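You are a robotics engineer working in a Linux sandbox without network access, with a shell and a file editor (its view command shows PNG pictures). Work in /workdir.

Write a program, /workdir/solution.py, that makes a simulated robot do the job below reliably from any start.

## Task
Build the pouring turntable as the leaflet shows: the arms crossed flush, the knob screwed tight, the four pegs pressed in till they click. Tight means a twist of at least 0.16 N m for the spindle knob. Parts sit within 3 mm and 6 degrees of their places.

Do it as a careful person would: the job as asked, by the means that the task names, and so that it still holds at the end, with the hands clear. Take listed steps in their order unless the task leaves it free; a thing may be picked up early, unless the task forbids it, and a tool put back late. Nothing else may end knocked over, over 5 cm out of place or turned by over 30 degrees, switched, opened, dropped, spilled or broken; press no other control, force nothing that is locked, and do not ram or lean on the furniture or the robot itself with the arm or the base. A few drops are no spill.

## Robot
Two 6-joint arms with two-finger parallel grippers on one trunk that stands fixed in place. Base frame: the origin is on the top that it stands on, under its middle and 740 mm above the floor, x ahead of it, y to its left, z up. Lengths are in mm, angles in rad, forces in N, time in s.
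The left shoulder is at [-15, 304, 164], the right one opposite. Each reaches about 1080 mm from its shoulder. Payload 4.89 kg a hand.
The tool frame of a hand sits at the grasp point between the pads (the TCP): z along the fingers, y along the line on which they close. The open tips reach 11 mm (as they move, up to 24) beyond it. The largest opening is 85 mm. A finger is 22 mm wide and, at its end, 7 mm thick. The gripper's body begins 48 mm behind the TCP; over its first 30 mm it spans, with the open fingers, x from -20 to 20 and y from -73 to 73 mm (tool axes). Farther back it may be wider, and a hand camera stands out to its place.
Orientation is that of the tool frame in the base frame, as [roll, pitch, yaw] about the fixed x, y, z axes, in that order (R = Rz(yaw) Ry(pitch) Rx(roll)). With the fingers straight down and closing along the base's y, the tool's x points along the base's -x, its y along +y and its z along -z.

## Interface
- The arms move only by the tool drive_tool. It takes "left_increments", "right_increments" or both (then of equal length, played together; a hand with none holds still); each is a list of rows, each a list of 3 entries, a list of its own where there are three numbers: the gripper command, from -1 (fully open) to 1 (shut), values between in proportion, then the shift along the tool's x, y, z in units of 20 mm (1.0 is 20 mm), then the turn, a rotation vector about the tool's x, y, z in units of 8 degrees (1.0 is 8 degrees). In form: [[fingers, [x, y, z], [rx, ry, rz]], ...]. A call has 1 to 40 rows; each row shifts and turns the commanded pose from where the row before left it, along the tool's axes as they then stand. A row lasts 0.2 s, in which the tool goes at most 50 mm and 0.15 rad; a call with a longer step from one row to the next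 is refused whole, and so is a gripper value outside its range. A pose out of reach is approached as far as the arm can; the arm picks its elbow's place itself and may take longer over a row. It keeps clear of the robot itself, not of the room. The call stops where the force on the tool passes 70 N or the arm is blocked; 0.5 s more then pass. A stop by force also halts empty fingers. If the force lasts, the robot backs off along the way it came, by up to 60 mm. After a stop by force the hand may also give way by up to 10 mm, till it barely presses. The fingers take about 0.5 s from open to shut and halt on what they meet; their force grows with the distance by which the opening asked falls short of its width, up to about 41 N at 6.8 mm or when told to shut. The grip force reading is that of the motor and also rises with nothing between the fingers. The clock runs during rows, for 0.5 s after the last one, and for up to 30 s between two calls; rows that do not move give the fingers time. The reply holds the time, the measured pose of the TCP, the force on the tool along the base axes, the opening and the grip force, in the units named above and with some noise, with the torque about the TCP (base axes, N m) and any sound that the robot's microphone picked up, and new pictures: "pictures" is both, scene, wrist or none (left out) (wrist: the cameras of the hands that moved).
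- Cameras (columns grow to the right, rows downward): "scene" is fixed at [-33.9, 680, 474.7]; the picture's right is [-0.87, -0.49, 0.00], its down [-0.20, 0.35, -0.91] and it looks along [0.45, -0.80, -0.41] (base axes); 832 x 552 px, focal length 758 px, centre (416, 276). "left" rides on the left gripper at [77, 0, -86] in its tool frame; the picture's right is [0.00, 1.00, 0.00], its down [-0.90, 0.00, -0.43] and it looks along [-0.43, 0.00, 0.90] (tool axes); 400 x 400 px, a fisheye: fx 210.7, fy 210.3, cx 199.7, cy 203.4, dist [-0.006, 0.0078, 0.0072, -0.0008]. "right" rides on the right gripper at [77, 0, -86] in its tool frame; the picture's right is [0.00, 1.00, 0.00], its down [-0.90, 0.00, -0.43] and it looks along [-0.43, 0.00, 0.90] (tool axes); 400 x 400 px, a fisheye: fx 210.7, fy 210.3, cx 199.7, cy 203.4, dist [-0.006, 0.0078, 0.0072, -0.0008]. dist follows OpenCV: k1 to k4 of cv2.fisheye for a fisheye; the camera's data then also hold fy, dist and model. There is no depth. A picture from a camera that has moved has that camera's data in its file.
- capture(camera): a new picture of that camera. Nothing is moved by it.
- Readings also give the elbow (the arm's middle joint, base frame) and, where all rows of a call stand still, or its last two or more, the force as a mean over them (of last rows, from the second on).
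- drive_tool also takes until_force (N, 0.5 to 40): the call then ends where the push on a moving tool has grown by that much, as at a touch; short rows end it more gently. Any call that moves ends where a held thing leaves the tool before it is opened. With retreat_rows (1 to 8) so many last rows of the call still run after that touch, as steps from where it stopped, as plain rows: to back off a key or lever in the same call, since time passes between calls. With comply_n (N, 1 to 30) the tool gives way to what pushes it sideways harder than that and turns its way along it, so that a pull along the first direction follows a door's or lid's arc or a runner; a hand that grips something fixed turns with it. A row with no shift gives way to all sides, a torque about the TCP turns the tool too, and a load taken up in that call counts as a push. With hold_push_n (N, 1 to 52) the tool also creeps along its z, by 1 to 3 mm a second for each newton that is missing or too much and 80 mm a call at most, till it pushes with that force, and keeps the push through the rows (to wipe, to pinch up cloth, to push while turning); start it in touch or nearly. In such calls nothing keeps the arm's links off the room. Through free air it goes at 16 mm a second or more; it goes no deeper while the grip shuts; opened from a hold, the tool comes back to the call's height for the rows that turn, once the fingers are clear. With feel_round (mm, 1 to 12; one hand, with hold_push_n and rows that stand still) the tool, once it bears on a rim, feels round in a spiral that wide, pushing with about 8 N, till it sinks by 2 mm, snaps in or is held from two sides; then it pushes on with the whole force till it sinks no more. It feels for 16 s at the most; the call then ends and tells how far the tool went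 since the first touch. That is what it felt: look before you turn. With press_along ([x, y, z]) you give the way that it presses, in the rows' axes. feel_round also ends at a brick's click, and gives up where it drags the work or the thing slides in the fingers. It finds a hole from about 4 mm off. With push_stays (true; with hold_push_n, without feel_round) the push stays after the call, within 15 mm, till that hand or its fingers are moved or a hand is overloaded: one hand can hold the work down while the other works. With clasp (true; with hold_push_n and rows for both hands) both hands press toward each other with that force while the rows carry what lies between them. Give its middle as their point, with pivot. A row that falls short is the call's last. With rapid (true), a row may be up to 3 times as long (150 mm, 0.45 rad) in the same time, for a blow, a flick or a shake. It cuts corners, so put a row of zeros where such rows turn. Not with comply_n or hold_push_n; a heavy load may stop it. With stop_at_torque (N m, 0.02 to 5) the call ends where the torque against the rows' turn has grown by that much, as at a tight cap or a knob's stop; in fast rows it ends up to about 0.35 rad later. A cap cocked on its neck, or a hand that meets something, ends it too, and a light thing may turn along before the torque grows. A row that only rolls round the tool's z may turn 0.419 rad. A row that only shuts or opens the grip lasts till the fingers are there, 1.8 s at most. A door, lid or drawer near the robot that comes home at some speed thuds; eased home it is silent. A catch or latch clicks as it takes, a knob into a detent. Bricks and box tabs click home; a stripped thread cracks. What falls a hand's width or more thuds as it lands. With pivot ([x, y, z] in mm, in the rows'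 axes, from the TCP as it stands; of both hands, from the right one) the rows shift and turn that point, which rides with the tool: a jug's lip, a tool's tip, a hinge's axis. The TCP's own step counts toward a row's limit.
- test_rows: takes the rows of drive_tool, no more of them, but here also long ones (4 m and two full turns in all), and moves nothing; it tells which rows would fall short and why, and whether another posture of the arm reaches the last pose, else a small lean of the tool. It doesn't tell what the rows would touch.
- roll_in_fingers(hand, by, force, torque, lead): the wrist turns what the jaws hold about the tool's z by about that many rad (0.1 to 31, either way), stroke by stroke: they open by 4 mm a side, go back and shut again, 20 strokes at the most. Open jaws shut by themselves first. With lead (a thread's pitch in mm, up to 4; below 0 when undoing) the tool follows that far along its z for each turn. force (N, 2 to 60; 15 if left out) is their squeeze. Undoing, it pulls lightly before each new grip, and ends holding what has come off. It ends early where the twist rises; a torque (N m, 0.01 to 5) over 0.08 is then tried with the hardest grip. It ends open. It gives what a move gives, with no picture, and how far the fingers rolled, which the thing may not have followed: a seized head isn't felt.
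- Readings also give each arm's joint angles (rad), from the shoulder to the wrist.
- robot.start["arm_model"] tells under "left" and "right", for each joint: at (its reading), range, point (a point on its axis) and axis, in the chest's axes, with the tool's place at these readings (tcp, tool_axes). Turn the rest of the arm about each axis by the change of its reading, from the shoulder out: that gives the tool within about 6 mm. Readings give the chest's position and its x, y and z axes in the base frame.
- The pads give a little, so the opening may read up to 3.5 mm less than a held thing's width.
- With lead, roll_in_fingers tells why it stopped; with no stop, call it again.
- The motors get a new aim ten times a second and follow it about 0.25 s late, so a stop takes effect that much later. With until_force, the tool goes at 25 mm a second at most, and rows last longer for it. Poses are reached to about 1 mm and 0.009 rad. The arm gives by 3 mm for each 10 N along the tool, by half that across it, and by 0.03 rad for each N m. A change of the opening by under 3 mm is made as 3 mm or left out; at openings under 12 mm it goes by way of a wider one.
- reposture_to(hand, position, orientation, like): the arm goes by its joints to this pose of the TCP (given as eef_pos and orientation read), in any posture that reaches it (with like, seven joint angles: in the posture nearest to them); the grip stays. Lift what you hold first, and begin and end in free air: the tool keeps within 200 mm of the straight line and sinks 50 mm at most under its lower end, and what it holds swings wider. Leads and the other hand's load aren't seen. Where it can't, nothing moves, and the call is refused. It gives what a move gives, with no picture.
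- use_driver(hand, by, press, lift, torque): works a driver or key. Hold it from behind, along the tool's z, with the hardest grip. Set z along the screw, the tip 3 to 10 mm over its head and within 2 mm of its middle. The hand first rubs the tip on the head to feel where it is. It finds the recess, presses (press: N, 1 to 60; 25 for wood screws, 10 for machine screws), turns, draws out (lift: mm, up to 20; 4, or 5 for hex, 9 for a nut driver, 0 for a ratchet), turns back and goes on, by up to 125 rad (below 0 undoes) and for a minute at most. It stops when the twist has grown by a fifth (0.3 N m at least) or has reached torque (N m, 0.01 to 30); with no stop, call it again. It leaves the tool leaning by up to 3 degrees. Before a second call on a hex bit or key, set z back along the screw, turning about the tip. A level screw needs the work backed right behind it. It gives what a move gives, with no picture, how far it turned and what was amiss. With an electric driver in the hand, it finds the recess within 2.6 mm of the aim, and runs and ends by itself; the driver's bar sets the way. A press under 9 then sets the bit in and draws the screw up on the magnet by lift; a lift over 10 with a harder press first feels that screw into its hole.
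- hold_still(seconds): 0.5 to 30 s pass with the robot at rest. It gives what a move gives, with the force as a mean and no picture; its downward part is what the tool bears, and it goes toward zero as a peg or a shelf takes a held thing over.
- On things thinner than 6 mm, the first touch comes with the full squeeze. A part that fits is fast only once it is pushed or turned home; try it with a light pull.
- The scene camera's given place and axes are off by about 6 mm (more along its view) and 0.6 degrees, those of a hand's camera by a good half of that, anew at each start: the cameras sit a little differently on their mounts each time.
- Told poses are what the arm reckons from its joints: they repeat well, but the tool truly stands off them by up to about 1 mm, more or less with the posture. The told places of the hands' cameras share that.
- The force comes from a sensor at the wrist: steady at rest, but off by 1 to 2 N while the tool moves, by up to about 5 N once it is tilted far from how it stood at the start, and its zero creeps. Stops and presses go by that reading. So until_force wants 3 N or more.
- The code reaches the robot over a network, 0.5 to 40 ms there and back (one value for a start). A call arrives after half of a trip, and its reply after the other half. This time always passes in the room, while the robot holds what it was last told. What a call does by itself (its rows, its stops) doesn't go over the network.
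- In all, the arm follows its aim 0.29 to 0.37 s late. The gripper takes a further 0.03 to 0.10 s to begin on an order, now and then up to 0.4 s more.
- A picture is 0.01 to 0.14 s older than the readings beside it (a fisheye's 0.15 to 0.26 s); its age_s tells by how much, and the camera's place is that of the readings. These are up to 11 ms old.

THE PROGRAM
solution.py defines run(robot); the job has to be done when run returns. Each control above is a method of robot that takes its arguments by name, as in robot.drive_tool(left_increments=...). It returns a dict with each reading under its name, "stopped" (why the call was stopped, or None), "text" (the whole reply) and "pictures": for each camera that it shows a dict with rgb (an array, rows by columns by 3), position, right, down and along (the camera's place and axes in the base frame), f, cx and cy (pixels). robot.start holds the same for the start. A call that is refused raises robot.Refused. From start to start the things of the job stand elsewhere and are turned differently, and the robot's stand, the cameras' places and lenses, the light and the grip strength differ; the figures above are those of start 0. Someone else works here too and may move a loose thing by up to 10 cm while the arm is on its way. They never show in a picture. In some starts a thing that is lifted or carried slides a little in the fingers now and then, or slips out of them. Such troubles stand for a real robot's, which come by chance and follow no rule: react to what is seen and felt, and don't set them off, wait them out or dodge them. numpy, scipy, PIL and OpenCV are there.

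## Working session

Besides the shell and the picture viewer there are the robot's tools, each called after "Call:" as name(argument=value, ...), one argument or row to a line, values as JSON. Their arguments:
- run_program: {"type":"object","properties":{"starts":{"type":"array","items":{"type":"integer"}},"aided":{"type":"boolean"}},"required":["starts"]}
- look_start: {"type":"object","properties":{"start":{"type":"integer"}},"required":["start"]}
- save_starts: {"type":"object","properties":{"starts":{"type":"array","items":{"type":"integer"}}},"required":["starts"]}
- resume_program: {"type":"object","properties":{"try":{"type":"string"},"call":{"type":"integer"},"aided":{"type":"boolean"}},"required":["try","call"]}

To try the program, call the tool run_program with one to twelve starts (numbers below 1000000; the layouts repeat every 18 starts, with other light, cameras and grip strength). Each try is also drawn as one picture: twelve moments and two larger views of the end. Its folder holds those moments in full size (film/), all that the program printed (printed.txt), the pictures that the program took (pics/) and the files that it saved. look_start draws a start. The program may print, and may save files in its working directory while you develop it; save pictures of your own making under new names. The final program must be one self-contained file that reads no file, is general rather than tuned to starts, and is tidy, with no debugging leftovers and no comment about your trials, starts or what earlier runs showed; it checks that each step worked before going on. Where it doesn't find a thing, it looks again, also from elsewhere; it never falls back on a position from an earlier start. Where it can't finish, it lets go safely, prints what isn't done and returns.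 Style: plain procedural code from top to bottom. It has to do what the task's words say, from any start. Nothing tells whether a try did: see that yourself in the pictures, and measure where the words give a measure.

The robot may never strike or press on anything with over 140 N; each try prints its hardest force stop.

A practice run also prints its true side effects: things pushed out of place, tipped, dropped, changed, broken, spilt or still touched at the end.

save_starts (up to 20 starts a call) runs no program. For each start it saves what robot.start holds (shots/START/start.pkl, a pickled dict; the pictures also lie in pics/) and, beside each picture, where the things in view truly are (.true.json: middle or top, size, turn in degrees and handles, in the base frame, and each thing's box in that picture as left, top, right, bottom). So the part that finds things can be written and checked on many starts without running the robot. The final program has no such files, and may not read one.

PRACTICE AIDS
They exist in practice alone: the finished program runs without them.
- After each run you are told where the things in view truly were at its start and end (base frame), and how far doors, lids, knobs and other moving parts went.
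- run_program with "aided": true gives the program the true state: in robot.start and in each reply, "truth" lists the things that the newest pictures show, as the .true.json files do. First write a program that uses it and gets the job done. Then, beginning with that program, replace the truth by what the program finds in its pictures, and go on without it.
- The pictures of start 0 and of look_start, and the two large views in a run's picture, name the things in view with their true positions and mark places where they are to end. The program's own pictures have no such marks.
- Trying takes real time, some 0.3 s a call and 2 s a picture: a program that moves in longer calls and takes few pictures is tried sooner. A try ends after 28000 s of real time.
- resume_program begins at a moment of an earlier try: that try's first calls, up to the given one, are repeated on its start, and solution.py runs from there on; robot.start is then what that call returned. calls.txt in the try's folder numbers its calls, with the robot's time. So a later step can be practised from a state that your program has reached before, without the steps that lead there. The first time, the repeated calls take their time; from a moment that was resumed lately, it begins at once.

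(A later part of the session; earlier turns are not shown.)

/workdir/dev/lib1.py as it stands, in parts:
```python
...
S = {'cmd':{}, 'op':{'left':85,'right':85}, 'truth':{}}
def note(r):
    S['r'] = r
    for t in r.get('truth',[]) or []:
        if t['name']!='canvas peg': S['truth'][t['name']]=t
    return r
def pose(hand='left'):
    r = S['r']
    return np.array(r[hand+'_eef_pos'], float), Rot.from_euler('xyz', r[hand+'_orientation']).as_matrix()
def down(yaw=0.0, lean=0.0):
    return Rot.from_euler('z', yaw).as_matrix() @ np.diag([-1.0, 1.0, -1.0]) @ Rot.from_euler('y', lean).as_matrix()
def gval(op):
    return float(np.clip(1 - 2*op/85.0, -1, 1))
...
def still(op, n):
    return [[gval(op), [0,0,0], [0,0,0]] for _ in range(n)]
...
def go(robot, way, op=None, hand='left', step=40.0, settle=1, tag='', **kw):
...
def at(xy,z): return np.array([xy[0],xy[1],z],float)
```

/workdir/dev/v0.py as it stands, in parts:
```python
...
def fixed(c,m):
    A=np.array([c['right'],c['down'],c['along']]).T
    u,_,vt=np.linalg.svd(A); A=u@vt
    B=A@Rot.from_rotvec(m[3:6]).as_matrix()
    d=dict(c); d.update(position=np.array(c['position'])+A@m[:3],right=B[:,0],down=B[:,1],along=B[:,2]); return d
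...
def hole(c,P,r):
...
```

```bash
cd /workdir; cat runs/010_start6/log.txt | cut -c1-250
```

```text
 to [ 373. -188.   85.] [372.1, -189.2, 84.4] [3.14, -0.002, 1.789] F [1.0, -0.3, 0.1] T [0.06, 0.14, 0.03] gap 36.4 t 315.6 
 to [ 373. -188.   47.] [372.4, -187.7, 47.7] [3.14, -0.002, 1.789] F [0.3, -0.5, 0.6] T [0.07, 0.03, 0.01] gap 36.4 t 317.1 
shut to [ 372.4 -187.7   47.7] [372.4, -187.7, 47.6] [3.14, -0.002, 1.789] F [0.5, -0.6, 0.3] T [0.1, 0.04, 0.01] gap 17.9 t 318.8 
 to [ 372.4 -187.7   67.6] [373.0, -188.1, 67.4] [3.14, -0.002, 1.789] F [0.4, -0.6, 0.3] T [0.12, 0.03, 0.02] gap 17.9 t 320.5 
 to [ 372.4 -187.7  102.6] [372.6, -187.5, 102.3] [3.14, -0.002, 1.789] F [-0.1, -0.5, -0.3] T [0.09, -0.02, 0.02] gap 17.9 t 322.4 
  hole [ 373.13 -187.71    4.39] 1.32 0.05 in tool [-0.49  0.34 84.3 ]
 to [ 372.4 -187.7   94.6] [372.7, -187.9, 94.9] [3.14, -0.002, 1.789] F [0.5, -0.3, 0.1] T [0.07, 0.08, 0.02] gap 17.9 t 323.7 
  hole [ 373.06 -187.82    4.34] 1.24 0.05 in tool [-0.15  0.24 76.9 ]
 to [ 372.4 -187.7   80.6] [371.9, -187.3, 80.1] [3.14, -0.002, 1.789] F [0.4, -0.5, 0.6] T [0.11, 0.05, 0.04] gap 17.9 t 325.2 
  hole [ 372.68 -187.64    4.3 ] 1.22 0.1 in tool [-0.63  0.59 62.1 ]
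 to [284.5 -99.5 150. ] [284.5, -99.6, 150.3] [-3.138, -0.002, 1.571] F [0.3, 0.0, -0.1] T [0.02, 0.04, 0.01] gap 17.9 t 327.6 
hover (1.5, 0) to [284.5 -99.5 140. ] [284.4, -99.6, 139.7] [3.136, 0.002, 1.571] F [0.3, -0.5, 0.8] T [0.06, 0.04, 0.01] gap 17.9 t 328.9 
  hole [284.27 -98.38   4.07] 1.01 0.15 in tool [ 1.35 -0.48 61.7 ]
  aim [283.68 -99.25  78.  ]
 to [283.7 -99.2 130. ] [283.2, -99.3, 130.0] [-3.138, 0.0, 1.571] F [0.1, -0.8, 0.4] T [0.13, 0.02, 0.01] gap 17.9 t 330.2 
 to [283.7 -99.2 124. ] [283.8, -99.5, 124.1] [-3.14, 0.0, 1.571] F [0.4, -0.7, 0.9] T [0.12, 0.06, 0.03] gap 17.9 t 331.5 
 to [283.7 -99.2 121.5] [284.2, -98.7, 121.4] [3.136, 0.002, 1.571] F [0.3, -0.9, 0.5] T [0.16, 0.03, 0.01] gap 17.9 t 332.6 
 to [283.7 -99.2 119.7] [284.0, -99.6, 120.4] [-3.138, 0.0, 1.571] F [0.4, -0.5, 0.9] T [0.08, 0.04, 0.02] gap 17.9 t 333.6 
down to [283.7 -99.2 113. ] [283.1, -99.0, 113.3] [-3.138, -0.002, 1.571] F [0.5, 0.5, 1.6] T [0.09, 0.07, 0.03] gap 17.9 t 335.5 ['stopped in row 4 (left hand): the force on the tool changed by as much as was asked; the c']
    [('spindle foot', [284.0, 14.0, 49.0], -23.0, 0, [0.0, 98.0]), ('teal arm', [284.0, 14.0, 71.0], 89.0, 2, [57.0, 84.0]), ('canvas peg', [283.0, -99.0, 90.0], 91.0, 1, [73.0, 107.0])]
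 to [283.1 -99.  125. ] [282.8, -98.8, 125.0] [-3.138, 0.0, 1.571] F [0.0, -0.5, -0.2] T [0.08, -0.01, 0.02] gap 17.9 t 337.0 
hover (-1.5, 0) to [284.3 -98.4 140. ] [284.7, -98.7, 139.6] [3.136, 0.002, 1.571] F [0.4, -0.7, 0.3] T [0.12, 0.03, 0.0] gap 17.9 t 338.2 
  hole [282.54 -98.19   3.99] 0.76 0.12 in tool [ 0.64 -2.51 61.59]
  aim [281.95 -96.06  78.  ]
 to [282.  -96.1 130. ] [282.2, -95.8, 130.3] [-3.138, 0.0, 1.571] F [0.2, -0.5, 0.4] T [0.09, 0.02, 0.03] gap 17.9 t 339.7 
 to [282.  -96.1 124. ] [282.2, -95.9, 124.4] [-3.138, 0.0, 1.571] F [0.0, -0.6, 0.7] T [0.1, -0.01, 0.03] gap 17.9 t 341.0 
 to [282.  -96.1 121.5] [282.0, -95.6, 121.3] [3.136, 0.002, 1.57] F [0.3, -0.6, 0.7] T [0.11, 0.03, 0.0] gap 17.9 t 342.1 
 to [282.  -96.1 119.7] [281.8, -96.6, 119.5] [-3.138, 0.0, 1.571] F [0.6, -0.5, 0.4] T [0.1, 0.08, 0.01] gap 17.9 t 343.1 
down to [282.  -96.1 113. ] [281.7, -96.6, 114.0] [-3.14, 0.0, 1.571] F [0.7, -1.1, 2.7] T [0.1, 0.03, 0.02] gap 17.9 t 344.6 
    [('spindle foot', [284.0, 14.0, 49.0], -23.0, 0, [0.0, 98.0]), ('teal arm', [284.0, 14.0, 71.0], 89.0, 3, [57.0, 85.0]), ('canvas peg', [282.0, -97.0, 91.0], 91.0, 1, [73.0, 108.0])]
 to [281.7 -96.6 125. ] [281.7, -96.7, 124.4] [-3.138, 0.0, 1.571] F [0.3, -0.3, 0.2] T [0.05, 0.03, 0.02] gap 17.9 t 346.1 
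hover (0.8, 0) to [282.5 -98.2 140. ] [282.3, -97.9, 139.6] [3.136, 0.002, 1.571] F [0.0, -0.6, -0.1] T [0.09, 0.01, 0.03] gap 17.9 t 347.4 
  hole [281.74 -97.67   4.16] 0.92 0.13 in tool [ 0.35 -0.9  61.6 ]
  aim [281.16 -97.84  78.  ]
 to [281.2 -97.8 130. ] [281.4, -97.5, 130.7] [3.14, -0.007, 1.571] F [0.7, -0.4, 0.5] T [0.09, 0.09, 0.04] gap 17.9 t 348.7 
 to [281.2 -97.8 124. ] [281.0, -98.4, 124.1] [-3.14, 0.002, 1.571] F [0.5, -0.5, 0.6] T [0.08, 0.07, 0.01] gap 17.9 t 350.0 
 to [281.2 -97.8 121.5] [281.4, -97.4, 120.4] [-3.14, 0.002, 1.571] F [0.3, -0.5, 0.4] T [0.12, 0.03, 0.0] gap 17.9 t 351.0 
 to [281.2 -97.8 119.7] [281.2, -98.4, 120.6] [-3.14, 0.002, 1.571] F [0.4, 0.0, 0.9] T [0.04, 0.04, 0.0] gap 17.9 t 352.1 
down to [281.2 -97.8 113. ] [280.6, -97.9, 113.4] [3.14, -0.005, 1.571] F [0.7, -1.6, 2.8] T [0.05, 0.07, 0.02] gap 17.9 t 353.6 
    [('spindle foot', [284.0, 14.0, 49.0], -23.0, 0, [0.0, 98.0]), ('teal arm', [284.0, 14.0, 71.0], 87.0, 3, [56.0, 85.0]), ('canvas peg', [280.0, -98.0, 90.0], 91.0, 1, [73.0, 107.0])]
 to [280.6 -97.9 125. ] [280.9, -97.6, 124.7] [3.14, -0.007, 1.571] F [0.4, -0.6, 0.0] T [0.1, 0.06, 0.0] gap 17.9 t 355.1 
hover (-0.8, 0) to [281.7 -97.7 140. ] [282.0, -97.7, 139.6] [-3.14, 0.002, 1.57] F [0.6, -0.3, 0.3] T [0.05, 0.08, 0.01] gap 17.9 t 356.4 
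  hole [277.71 -97.19   4.21] 0.9 0.14 in tool [ 0.63 -4.19 61.61]
  aim [277.12 -95.76  78.  ]
 to [277.1 -95.8 130. ] [276.7, -95.6, 130.5] [-3.14, 0.002, 1.57] F [0.4, -0.7, 0.5] T [0.12, 0.05, 0.03] gap 17.9 t 357.8 
 to [277.1 -95.8 124. ] [277.5, -96.1, 123.5] [-3.14, 0.002, 1.57] F [0.1, -1.0, 1.1] T [0.15, 0.0, 0.01] gap 17.9 t 359.1 
 to [277.1 -95.8 121.5] [276.9, -95.5, 121.7] [3.131, -0.003, 1.571] F [0.6, -0.1, 0.5] T [0.02, 0.1, 0.01] gap 17.9 t 360.2 
 to [277.1 -95.8 119.7] [276.9, -95.5, 119.6] [-3.14, 0.002, 1.571] F [0.0, -0.1, 0.3] T [0.04, 0.0, 0.02] gap 17.9 t 361.3 
down to [277.1 -95.8 113. ] [277.8, -96.3, 113.7] [-3.14, 0.002, 1.571] F [0.4, -0.7, 2.6] T [0.12, 0.08, 0.03] gap 17.9 t 362.7 
    [('spindle foot', [284.0, 14.0, 49.0], -23.0, 0, [0.0, 98.0]), ('teal arm', [284.0, 14.0, 71.0], 87.0, 3, [56.0, 85.0]), ('canvas peg', [277.0, -96.0, 90.0], 91.0, 1, [73.0, 108.0])]
 to [277.8 -96.3 125. ] [277.6, -96.0, 124.3] [-3.14, 0.002, 1.571] F [0.2, -0.7, -0.1] T [0.12, 0.03, 0.02] gap 17.9 t 364.2 
hover (0, 0.8) to [277.7 -97.2 140. ] [278.3, -97.1, 139.8] [-3.14, 0.002, 1.571] F [0.1, -0.4, -0.1] T [0.08, 0.01, 0.02] gap 17.9 t 365.5 
  hole [278.22 -97.5    4.06] 0.83 0.17 in tool [-2.70e-01  2.00e-02  6.18e+01]
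  aim [276.84 -96.87  78.  ]
 to [276.8 -96.9 130. ] [276.4, -96.9, 130.5] [3.14, -0.007, 1.57] F [0.6, -0.2, 0.1] T [0.03, 0.07, 0.01] gap 17.9 t 366.8 
 to [276.8 -96.9 124. ] [276.7, -97.1, 123.6] [-3.14, 0.002, 1.571] F [0.8, -0.6, 1.1] T [0.1, 0.12, 0.01] gap 17.9 t 368.1 
 to [276.8 -96.9 121.5] [276.7, -97.1, 121.7] [-3.14, 0.002, 1.571] F [0.2, -0.8, 0.4] T [0.14, 0.03, 0.03] gap 17.9 t 369.1 
 to [276.8 -96.9 119.7] [276.8, -97.0, 119.3] [-3.14, 0.002, 1.571] F [0.7, -1.0, 0.1] T [0.18, 0.1, 0.02] gap 17.9 t 370.2 
down to [276.8 -96.9 113. ] [277.1, -97.4, 113.9] [3.14, -0.005, 1.571] F [0.6, -1.2, 1.2] T [0.0, 0.08, 0.05] gap 17.9 t 372.3 ['stopped in row 4 (left hand): the force on the tool changed by as much as was asked; the c']
    [('spindle foot', [284.0, 14.0, 49.0], -23.0, 0, [0.0, 98.0]), ('teal arm', [284.0, 14.0, 71.0], 87.0, 2, [58.0, 84.0]), ('canvas peg', [277.0, -97.0, 91.0], 91.0, 1, [73.0, 108.0])]
 to [277.1 -97.4 125. ] [277.1, -97.3, 124.7] [3.14, -0.007, 1.571] F [0.4, 0.0, 0.2] T [0.02, 0.07, 0.02] gap 17.9 t 373.8 
hover (0, 0) to [278.2 -97.5 140. ] [277.9, -97.4, 140.4] [-3.14, 0.002, 1.571] F [0.1, -0.4, 0.6] T [0.08, 0.04, 0.0] gap 17.9 t 375.0 
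  hole [274.21 -97.15   4.16] 0.86 0.14 in tool [ 0.38 -3.59 62.41]
  aim [273.62 -96.52  78.  ]
 to [273.6 -96.5 130. ] [274.2, -95.8, 130.1] [-3.14, 0.002, 1.571] F [0.6, -0.5, 0.2] T [0.08, 0.08, 0.01] gap 17.9 t 376.5 
 to [273.6 -96.5 124. ] [273.0, -96.5, 123.4] [3.135, -0.002, 1.571] F [-0.2, -0.5, 0.6] T [0.12, -0.01, 0.02] gap 17.9 t 377.8 
 to [273.6 -96.5 121.5] [274.1, -97.0, 121.2] [-3.14, 0.002, 1.571] F [0.3, -0.3, 0.7] T [0.06, 0.05, 0.05] gap 17.9 t 378.9 
 to [273.6 -96.5 119.7] [273.2, -96.4, 120.3] [-3.14, 0.002, 1.571] F [0.3, -0.5, 0.7] T [0.08, 0.03, 0.05] gap 17.9 t 379.9 
down to [273.6 -96.5 113. ] [273.3, -96.9, 113.5] [3.14, -0.004, 1.571] F [-0.3, -2.6, 2.3] T [0.05, 0.0, 0.01] gap 17.9 t 381.4 
    [('spindle foot', [284.0, 14.0, 49.0], -23.0, 0, [0.0, 98.0]), ('teal arm', [284.0, 14.0, 71.0], 83.0, 3, [56.0, 85.0]), ('canvas peg', [273.0, -97.0, 90.0], 91.0, 0, [73.0, 107.0])]
press to [273.3 -96.9 112. ] [273.7, -96.8, 112.4] [3.14, -0.005, 1.571] F [0.5, -1.2, 3.7] T [0.06, 0.07, 0.01] gap 17.9 t 382.7 
press to [273.7 -96.8 110.9] [274.0, -97.0, 111.4] [3.14, -0.005, 1.571] F [0.5, -0.9, 4.9] T [0.06, 0.07, 0.0] gap 17.9 t 384.0 
press to [274.  -97.  109.9] [274.2, -97.1, 110.6] [3.14, -0.005, 1.571] F [0.5, -1.0, 7.1] T [0.11, 0.07, 0.0] gap 17.9 t 385.3 
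    [('spindle foot', [284.0, 14.0, 49.0], -23.0, 0, [0.0, 98.0]), ('teal arm', [284.0, 14.0, 71.0], 84.0, 4, [53.0, 88.0]), ('canvas peg', [274.0, -97.0, 87.0], 91.0, 0, [70.0, 104.0])]
press to [274.2 -97.1 109.1] [274.2, -97.1, 110.1] [3.138, -0.005, 1.571] F [0.6, -0.6, 8.3] T [0.08, 0.09, -0.01] gap 17.9 t 386.6 
press to [274.2 -97.1 108.6] [274.2, -96.9, 109.1] [3.14, -0.002, 1.571] F [-0.3, -2.3, 10.0] T [0.05, -0.01, -0.01] gap 17.9 t 387.8 
press to [274.2 -96.9 107.6] [273.8, -97.2, 108.7] [3.138, -0.004, 1.571] F [0.0, -1.2, 12.0] T [0.1, -0.01, -0.01] gap 17.9 t 389.1 
    [('spindle foot', [284.0, 14.0, 49.0], -23.0, 0, [0.0, 98.0]), ('teal arm', [284.0, 14.0, 71.0], 84.0, 5, [51.0, 91.0]), ('canvas peg', [274.0, -97.0, 85.0], 91.0, 0, [68.0, 102.0])]
press to [273.8 -97.2 107.2] [274.7, -97.3, 108.2] [3.138, -0.002, 1.571] F [0.3, -2.0, 14.1] T [0.09, 0.08, 0.0] gap 17.9 t 390.4 
press to [274.7 -97.3 106.7] [274.4, -97.8, 107.4] [3.137, -0.004, 1.571] F [0.5, -1.2, 16.2] T [0.1, 0.09, 0.0] gap 17.9 t 391.7 
press to [274.4 -97.8 105.9] [274.6, -97.9, 107.0] [3.137, 0.0, 1.571] F [0.0, -2.1, 18.6] T [0.08, 0.05, 0.0] gap 17.9 t 392.9 
    [('spindle foot', [284.0, 14.0, 49.0], -23.0, 0, [0.0, 98.0]), ('teal arm', [284.0, 14.0, 71.0], 84.0, 6, [49.0, 92.0]), ('canvas peg', [275.0, -98.0, 84.0], 91.0, 0, [67.0, 101.0])]
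press to [274.6 -97.9 105.5] [274.5, -97.8, 106.6] [3.135, 0.0, 1.571] F [0.3, -2.2, 19.7] T [0.08, 0.08, 0.01] gap 17.9 t 394.2 
press to [274.5 -97.8 105.1] [275.0, -98.3, 106.1] [3.135, 0.0, 1.571] F [0.0, -1.8, 22.6] T [0.1, 0.05, 0.0] gap 17.9 t 395.5 
press to [275.  -98.3 104.6] [275.0, -98.5, 105.6] [3.135, 0.003, 1.571] F [0.0, -3.0, 25.0] T [0.01, 0.09, 0.0] gap 17.9 t 396.8 
    [('spindle foot', [284.0, 14.0, 49.0], -23.0, 0, [0.0, 98.0]), ('teal arm', [284.0, 14.0, 71.0], 84.0, 7, [48.0, 94.0]), ('canvas peg', [275.0, -99.0, 82.0], 91.0, 0, [65.0, 99.0])]
press to [275.  -98.5 104.1] [275.1, -98.6, 105.3] [3.135, 0.003, 1.571] F [-0.1, -3.0, 26.8] T [0.04, 0.08, 0.0] gap 17.9 t 398.1 
press to [275.1 -98.6 103.8] [275.5, -98.8, 104.8] [3.133, 0.005, 1.571] F [0.0, -2.8, 28.4] T [0.05, 0.06, 0.0] gap 17.9 t 399.3 
    [('spindle foot', [284.0, 14.0, 49.0], -23.0, 0, [0.0, 98.0]), ('teal arm', [284.0, 14.0, 71.0], 84.0, 7, [47.0, 95.0]), ('canvas peg', [275.0, -99.0, 82.0], 91.0, 0, [64.0, 99.0])]
open to [275.5 -98.8 104.8] [275.9, -99.4, 109.7] [3.133, 0.005, 1.571] F [1.0, -0.9, 0.2] T [0.13, 0.15, 0.02] gap 36.4 t 402.2 ['heard: thud']
 to [275.9 -99.4 170. ] [274.2, -96.8, 152.4] [3.138, -0.007, 1.571] F [0.5, -0.2, -0.1] T [0.06, 0.07, 0.02] gap 36.4 t 403.5 
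    [('spindle foot', [284.0, 14.0, 49.0], -23.0, 0, [0.0, 98.0]), ('teal arm', [284.0, 14.0, 70.0], 84.0, 0, [62.0, 78.0])]
 to [ 384. -237.   85.] [383.4, -238.0, 84.6] [-3.136, 0.002, 1.789] F [0.6, 0.1, 0.7] T [0.0, 0.07, 0.01] gap 36.4 t 406.2 
 to [ 384. -237.   47.] [384.6, -236.6, 47.4] [3.14, 0.005, 1.789] F [0.9, -0.7, 0.5] T [0.12, 0.12, 0.03] gap 36.4 t 407.7 
shut to [ 384.6 -236.6   47.4] [384.5, -236.6, 47.3] [3.141, 0.005, 1.789] F [0.4, -0.6, 0.8] T [0.09, 0.12, 0.02] gap 17.9 t 409.4 
 to [ 384.5 -236.6   67.3] [384.7, -236.5, 67.4] [3.14, 0.005, 1.789] F [0.5, -0.3, -0.2] T [0.09, 0.08, 0.01] gap 17.9 t 411.0 
 to [ 384.5 -236.6  102.3] [384.6, -237.2, 102.3] [3.14, 0.005, 1.789] F [0.4, -0.2, -0.1] T [0.04, 0.06, 0.01] gap 17.9 t 412.9 
  hole [ 384.51 -236.58    4.36] 1.06 0.07 in tool [ 1.04e+00 -8.00e-02  8.43e+01]
 to [ 384.5 -236.6   94.3] [384.0, -236.3, 94.4] [3.14, 0.005, 1.789] F [0.6, -0.2, 0.7] T [0.06, 0.08, 0.01] gap 17.9 t 414.2 
  hole [ 384.9  -236.33    4.33] 1.11 0.08 in tool [ 0.15  0.75 76.4 ]
 to [ 384.5 -236.6   80.3] [384.7, -236.5, 80.0] [3.14, 0.005, 1.789] F [0.3, -0.4, 0.3] T [0.08, 0.04, 0.04] gap 17.9 t 415.7 
  hole [ 384.26 -236.31    4.28] 1.4 0.08 in tool [ 0.59 -0.49 62.  ]
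 to [396.   2. 150.] [395.8, 1.3, 151.3] [3.137, 0.0, 3.051] F [1.0, -0.3, 0.2] T [0.1, 0.11, 0.03] gap 17.9 t 419.2 
hover (0, 0) to [396.   2. 140.] [396.1, 2.5, 140.2] [3.137, -0.002, 3.051] F [0.5, -0.5, 0.4] T [0.09, 0.05, 0.01] gap 17.9 t 420.4 
  hole [395.72   1.58   4.  ] 0.44 0.35 in tool [ 0.17 -1.24 62.2 ]
  aim [396.36   2.01  78.  ]
 to [396.4   2.  130. ] [395.9, 1.2, 130.0] [-3.138, -0.004, 3.042] F [0.6, -0.3, 1.0] T [0.07, 0.08, 0.02] gap 17.9 t 421.9 
 to [396.4   2.  124. ] [397.0, 2.3, 123.8] [-3.136, 0.002, 3.051] F [0.3, -0.4, 0.7] T [0.09, 0.04, 0.01] gap 17.9 t 423.2 
 to [396.4   2.  121.5] [396.0, 2.7, 121.6] [3.138, 0.004, 3.051] F [0.3, -0.7, 0.4] T [0.14, 0.05, 0.03] gap 17.9 t 424.3 
 to [396.4   2.  119.7] [396.7, 1.1, 119.5] [3.138, 0.003, 3.042] F [0.5, -0.9, 1.1] T [0.15, 0.08, 0.02] gap 17.9 t 425.4 
down to [396.4   2.  113. ] [396.1, 1.9, 113.6] [-3.139, 0.002, 3.051] F [0.2, -0.7, 1.8] T [0.11, 0.0, 0.02] gap 17.9 t 426.9 
    [('spindle foot', [284.0, 14.0, 49.0], -23.0, 0, [0.0, 98.0]), ('teal arm', [284.0, 14.0, 71.0], 83.0, 2, [62.0, 79.0]), ('canvas peg', [396.0, 2.0, 90.0], 175.0, 0, [73.0, 107.0])]
press to [396.1   1.9 112.1] [396.2, 2.0, 112.2] [-3.139, 0.002, 3.051] F [0.6, -0.7, 2.9] T [0.14, 0.07, 0.02] gap 17.9 t 428.1 
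press to [396.2   2.  110.7] [396.3, 2.0, 111.5] [-3.139, 0.002, 3.051] F [0.5, -0.7, 4.5] T [0.15, 0.12, 0.03] gap 17.9 t 429.4 
press to [396.3   2.  110. ] [396.5, 1.6, 110.3] [-3.139, 0.002, 3.051] F [0.3, -0.6, 5.6] T [0.13, 0.14, 0.03] gap 17.9 t 430.7 
    [('spindle foot', [284.0, 14.0, 49.0], -23.0, 0, [0.0, 98.0]), ('teal arm', [284.0, 14.0, 71.0], 82.0, 4, [62.0, 80.0]), ('canvas peg', [396.0, 2.0, 87.0], 175.0, 0, [70.0, 104.0])]
press to [396.5   1.6 108.8] [396.3, 1.6, 109.8] [-3.139, 0.004, 3.051] F [1.6, -0.5, 7.0] T [0.09, 0.14, 0.02] gap 17.9 t 432.0 
press to [396.3   1.6 108.3] [396.4, 1.5, 109.1] [-3.138, 0.002, 3.051] F [-0.3, -0.2, 8.2] T [0.08, 0.09, 0.02] gap 17.9 t 433.2 
press to [396.4   1.5 107.6] [396.5, 1.2, 108.3] [-3.138, 0.0, 3.051] F [0.7, -0.7, 10.5] T [0.1, 0.02, 0.01] gap 17.9 t 434.5 
    [('spindle foot', [284.0, 14.0, 49.0], -23.0, 0, [0.0, 98.0]), ('teal arm', [284.0, 14.0, 71.0], 82.0, 5, [61.0, 81.0]), ('canvas peg', [396.0, 1.0, 85.0], 175.0, 0, [68.0, 102.0])]
press to [396.5   1.2 106.8] [396.6, 1.2, 107.9] [-3.138, 0.0, 3.051] F [0.6, -0.7, 11.4] T [0.07, 0.03, 0.02] gap 17.9 t 435.8 
press to [396.6   1.2 106.4] [397.1, 0.9, 107.1] [-3.136, 0.0, 3.051] F [1.1, -1.0, 13.3] T [0.08, 0.09, 0.01] gap 17.9 t 437.1 
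press to [397.1   0.9 105.6] [397.7, 0.6, 106.5] [-3.136, 0.0, 3.051] F [0.8, -0.5, 15.8] T [0.08, 0.11, 0.01] gap 17.9 t 438.4 
    [('spindle foot', [284.0, 14.0, 49.0], -23.0, 0, [0.0, 98.0]), ('teal arm', [284.0, 14.0, 71.0], 81.0, 6, [61.0, 81.0]), ('canvas peg', [397.0, 1.0, 83.0], 175.0, 0, [66.0, 100.0])]
press to [397.7   0.6 105. ] [397.4, 1.0, 105.9] [-3.134, 0.002, 3.051] F [1.8, -1.6, 18.0] T [0.1, 0.05, 0.01] gap 17.9 t 439.6 
press to [397.4   1.  104.4] [397.7, 0.3, 105.3] [-3.136, 0.003, 3.051] F [2.1, -1.3, 19.7] T [0.08, 0.09, 0.01] gap 17.9 t 440.9 
press to [3.977e+02 3.000e-01 1.038e+02] [398.0, 0.4, 104.9] [-3.135, 0.004, 3.051] F [1.4, -1.3, 22.4] T [0.15, 0.15, 0.0] gap 17.9 t 442.2 
    [('spindle foot', [284.0, 14.0, 49.0], -23.0, 0, [0.0, 98.0]), ('teal arm', [284.0, 14.0, 71.0], 81.0, 6, [61.0, 81.0]), ('canvas peg', [398.0, 1.0, 82.0], 175.0, 0, [65.0, 99.0])]
press to [398.    0.4 103.4] [398.4, 0.5, 104.6] [-3.135, 0.004, 3.051] F [0.8, -0.9, 24.5] T [0.09, 0.12, 0.01] gap 17.9 t 443.5 
press to [398.4   0.5 103.1] [398.5, 0.4, 103.9] [-3.133, 0.006, 3.051] F [2.4, -1.2, 27.5] T [0.12, 0.13, 0.01] gap 17.9 t 444.8 
    [('spindle foot', [284.0, 14.0, 49.0], -23.0, 0, [0.0, 98.0]), ('teal arm', [284.0, 14.0, 71.0], 81.0, 7, [61.0, 81.0]), ('canvas peg', [398.0, 0.0, 81.0], 175.0, 0, [64.0, 98.0])]
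open to [398.5   0.4 103.9] [398.6, -0.1, 109.0] [-3.133, 0.006, 3.051] F [0.7, -0.7, 0.7] T [0.13, 0.1, 0.0] gap 36.4 t 447.6 
 to [ 3.986e+02 -1.000e-01  1.700e+02] [396.4, 1.9, 153.3] [-3.134, -0.002, 3.051] F [0.6, -0.7, 0.9] T [0.14, 0.08, 0.0] gap 36.4 t 448.8 
    [('spindle foot', [284.0, 14.0, 49.0], -23.0, 0, [0.0, 98.0]), ('teal arm', [284.0, 14.0, 70.0], 81.0, 0, [62.0, 78.0])]
```

```bash
cd /workdir; cat > dev/e8.py <<'E'
M=np.array([1.45,-1.4,1.8,*np.radians([-0.62,0.34,-0.17])])
LOG=open('log.txt','w')
def log(*a): print(*a,file=LOG,flush=True)
def show(tag,r,hand='left'):
    extra=[l[:200] for l in r['text'].split('\n') if not l.startswith(('left_','right_','chest','clock','left joints','right joints'))]
    log(tag, r[hand+'_eef_pos'], r[hand+'_orientation'], 'F', r[hand+'_force'], 'gap', r[hand+'_finger_gap'], 't', r['clock'], extra or '')
def rel(robot,way,**kw):
    S['cmd']['left']=None
    return go(robot,way,**kw)
def tr(robot):
    r=robot.capture(camera='left'); log('   ',[(t['name'],t['centre'],t['yaw'],t['tilt'],t['foot_top_z']) for t in r['truth'] if t['name'] in ('teal arm',) or (t['name']=='canvas peg' and t['centre'][1]>40)])
def see(P,r=4.0):
    x,s,e=hole(fixed(S['r']['pictures']['left'],M),np.array(P,float),r)
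    p,R=pose(); h=np.array([x[0],x[1],P[2]]); t=R.T@(h-p)
    log('  hole',np.round(x,2),s,e,'in tool',np.round(t,2)); return h,t
def run(robot):
    note(robot.start); S['op']['left']=36
    go(robot,[([330,0,240],down()),([330,0,150],down(0.5))])
    def raw(tag,d,w=(0,0,0),n=1):
        r=note(robot.drive_tool(left_increments=[[gval(36),(np.array(d)/20).tolist(),(np.array(w)/np.radians(8)).tolist()]]*n+still(36,1))); log(tag,r['left_eef_pos'],r['left_orientation'],r['left_joint angles'])
    for i in range(14): raw('x+.2',(0.2,0,0))
    for i in range(10): raw('x-.2',(-0.2,0,0))
    for i in range(10): raw('z+.3',(0,0,0.3))
    for i in range(8): raw('z+3,x.2',(0.2,0,3))
    for i in range(8): raw('z-2.5,y.2',(0,0.2,-2.5))
    for i in range(10): raw('ry.002',(0,0,0),(0,0.002,0))
    for i in range(6): raw('rz.05,ry-.002',(0,0,0),(0,-0.002,0.05*(-1)**i))
    S['cmd']['left']=None
    pegs=[(373,-188),(384,-237),(395,-285),(407,-334)]
    for k,(c,s) in enumerate(zip(pegs[:2],[1,-1])):
        R=down(-np.pi/2+0.22)
        go(robot,[(at(pose()[0],170),None),(at(c,170),R),(at(c,85),R)],op=36)
        rel(robot,[(at(c,47),R)],step=15)
        rel(robot,[],op=0,settle=4,tag='shut')
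        p0=pose()[0]
        rel(robot,[(p0+[0,0,20],None)],step=5)
        for z in (14,0):
            rel(robot,[(p0+[0,0,33+z],None)],step=10,settle=2,pictures='wrist')
            _,t0=see(at(p0,18))
        a=np.radians(2)
        h=np.array([277+s*112*np.cos(a),205+s*112*np.sin(a),20])
        R2=down(a)
        rel(robot,[(at(c,170),R),(at(h,170),R2),(at(h,110),R2)])
        rel(robot,[(at(h,82),R2)],settle=2,pictures='wrist')
        h,t=see(h)
        aim=h-R2@np.array([t0[0],t0[1],0]); log('  aim',np.round(aim,2))
        for z in (70,62): rel(robot,[(at(aim,z),None)],step=5,settle=1)
        r=rel(robot,[(at(aim,50),None)],step=2,until_force=3,settle=0,pictures='wrist',tag='down')
        tr(robot)
        if pose()[0][2]>57:
            rel(robot,[],settle=3,hold_push_n=8,feel_round=2,pictures='wrist',tag='feel'); tr(robot)
        for i in range(20):
            r=rel(robot,[(pose()[0]-[0,0,1.2],None)],settle=2,tag='press')
            if i%3==2: tr(robot)
            if r['left_force'][2]>38 or 'click' in r['text']: break
        tr(robot)
        rel(robot,[],op=36,settle=3,tag='open',pictures='wrist')
        rel(robot,[(at(pose()[0],120),None)],pictures='wrist')
        tr(robot)
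E
cat dev/lib1.py dev/v0.py dev/e8.py > solution.py
```

```text
(no output)
```

Call:
run_program(
  starts=[6],
  aided=true,
)

```text
start 6: the program ran to its end; ended at 197 s after 155 calls; force stops 0; side effects: none; picture: runs/011_start6/film.png
truly, at the start (base frame, mm): spindle foot middle [284.0, 13.0, 49.0], turned -23.0 degrees; ball bearing middle [231.0, -241.0, 10.0], turned 103.0 degrees; hub disc middle [259.0, -337.0, 12.0], turned 103.0 degrees; nylon collar middle [304.0, -224.0, 9.0], turned 103.0 degrees; black arm middle [274.0, 274.0, 12.0], turned -178.0 degrees; teal arm middle [277.0, 205.0, 12.0], turned -178.0 degrees; spindle knob middle [336.0, -319.0, 17.0], turned 103.0 degrees; canvas peg middle [373.0, -188.0, 24.0], turned 103.0 degrees; canvas peg middle [384.0, -237.0, 24.0], turned 103.0 degrees; canvas peg middle [395.0, -285.0, 24.0], turned 103.0 degrees; canvas peg middle [407.0, -334.0, 24.0], turned 103.0 degrees; turntable leaflet middle [586.0, 46.0, 133.0], turned -90.0 degrees; turntable parts tray middle [317.0, -278.0, 9.0], turned -77.0 degrees; turntable arms tray middle [275.0, 239.0, 6.0], turned -88.0 degrees
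truly, at the end (base frame, mm): spindle foot middle [284.0, 13.0, 49.0], turned -23.0 degrees; ball bearing middle [231.0, -241.0, 10.0], turned 103.0 degrees; hub disc middle [259.0, -337.0, 12.0], turned 103.0 degrees; nylon collar middle [304.0, -224.0, 9.0], turned 103.0 degrees; black arm middle [276.0, 274.0, 12.0], turned -178.0 degrees; teal arm middle [279.0, 203.0, 12.0], turned -178.0 degrees; spindle knob middle [336.0, -319.0, 17.0], turned 103.0 degrees; canvas peg middle [391.0, 207.0, 26.0], turned -178.0 degrees; canvas peg middle [167.0, 200.0, 26.0], turned -177.0 degrees; canvas peg middle [395.0, -285.0, 24.0], turned 103.0 degrees; canvas peg middle [407.0, -334.0, 24.0], turned 103.0 degrees; turntable arms tray middle [277.0, 239.0, 6.0], turned -88.0 degrees; turntable parts tray middle [317.0, -278.0, 9.0], turned -77.0 degrees; yellow t-shirt middle [265.0, 605.0, 22.0], its own corners (two of the hem, then the upper outer ends) [[315.0, 629.0, 3.0], [261.0, 599.0, 2.0], [232.0, 667.0, 1.0], [309.0, 490.0, 1.0]], the middle of its top edge [219.0, 570.0, 2.0], 22% lying open; turntable leaflet middle [586.0, 46.0, 133.0], turned -90.0 degrees
```

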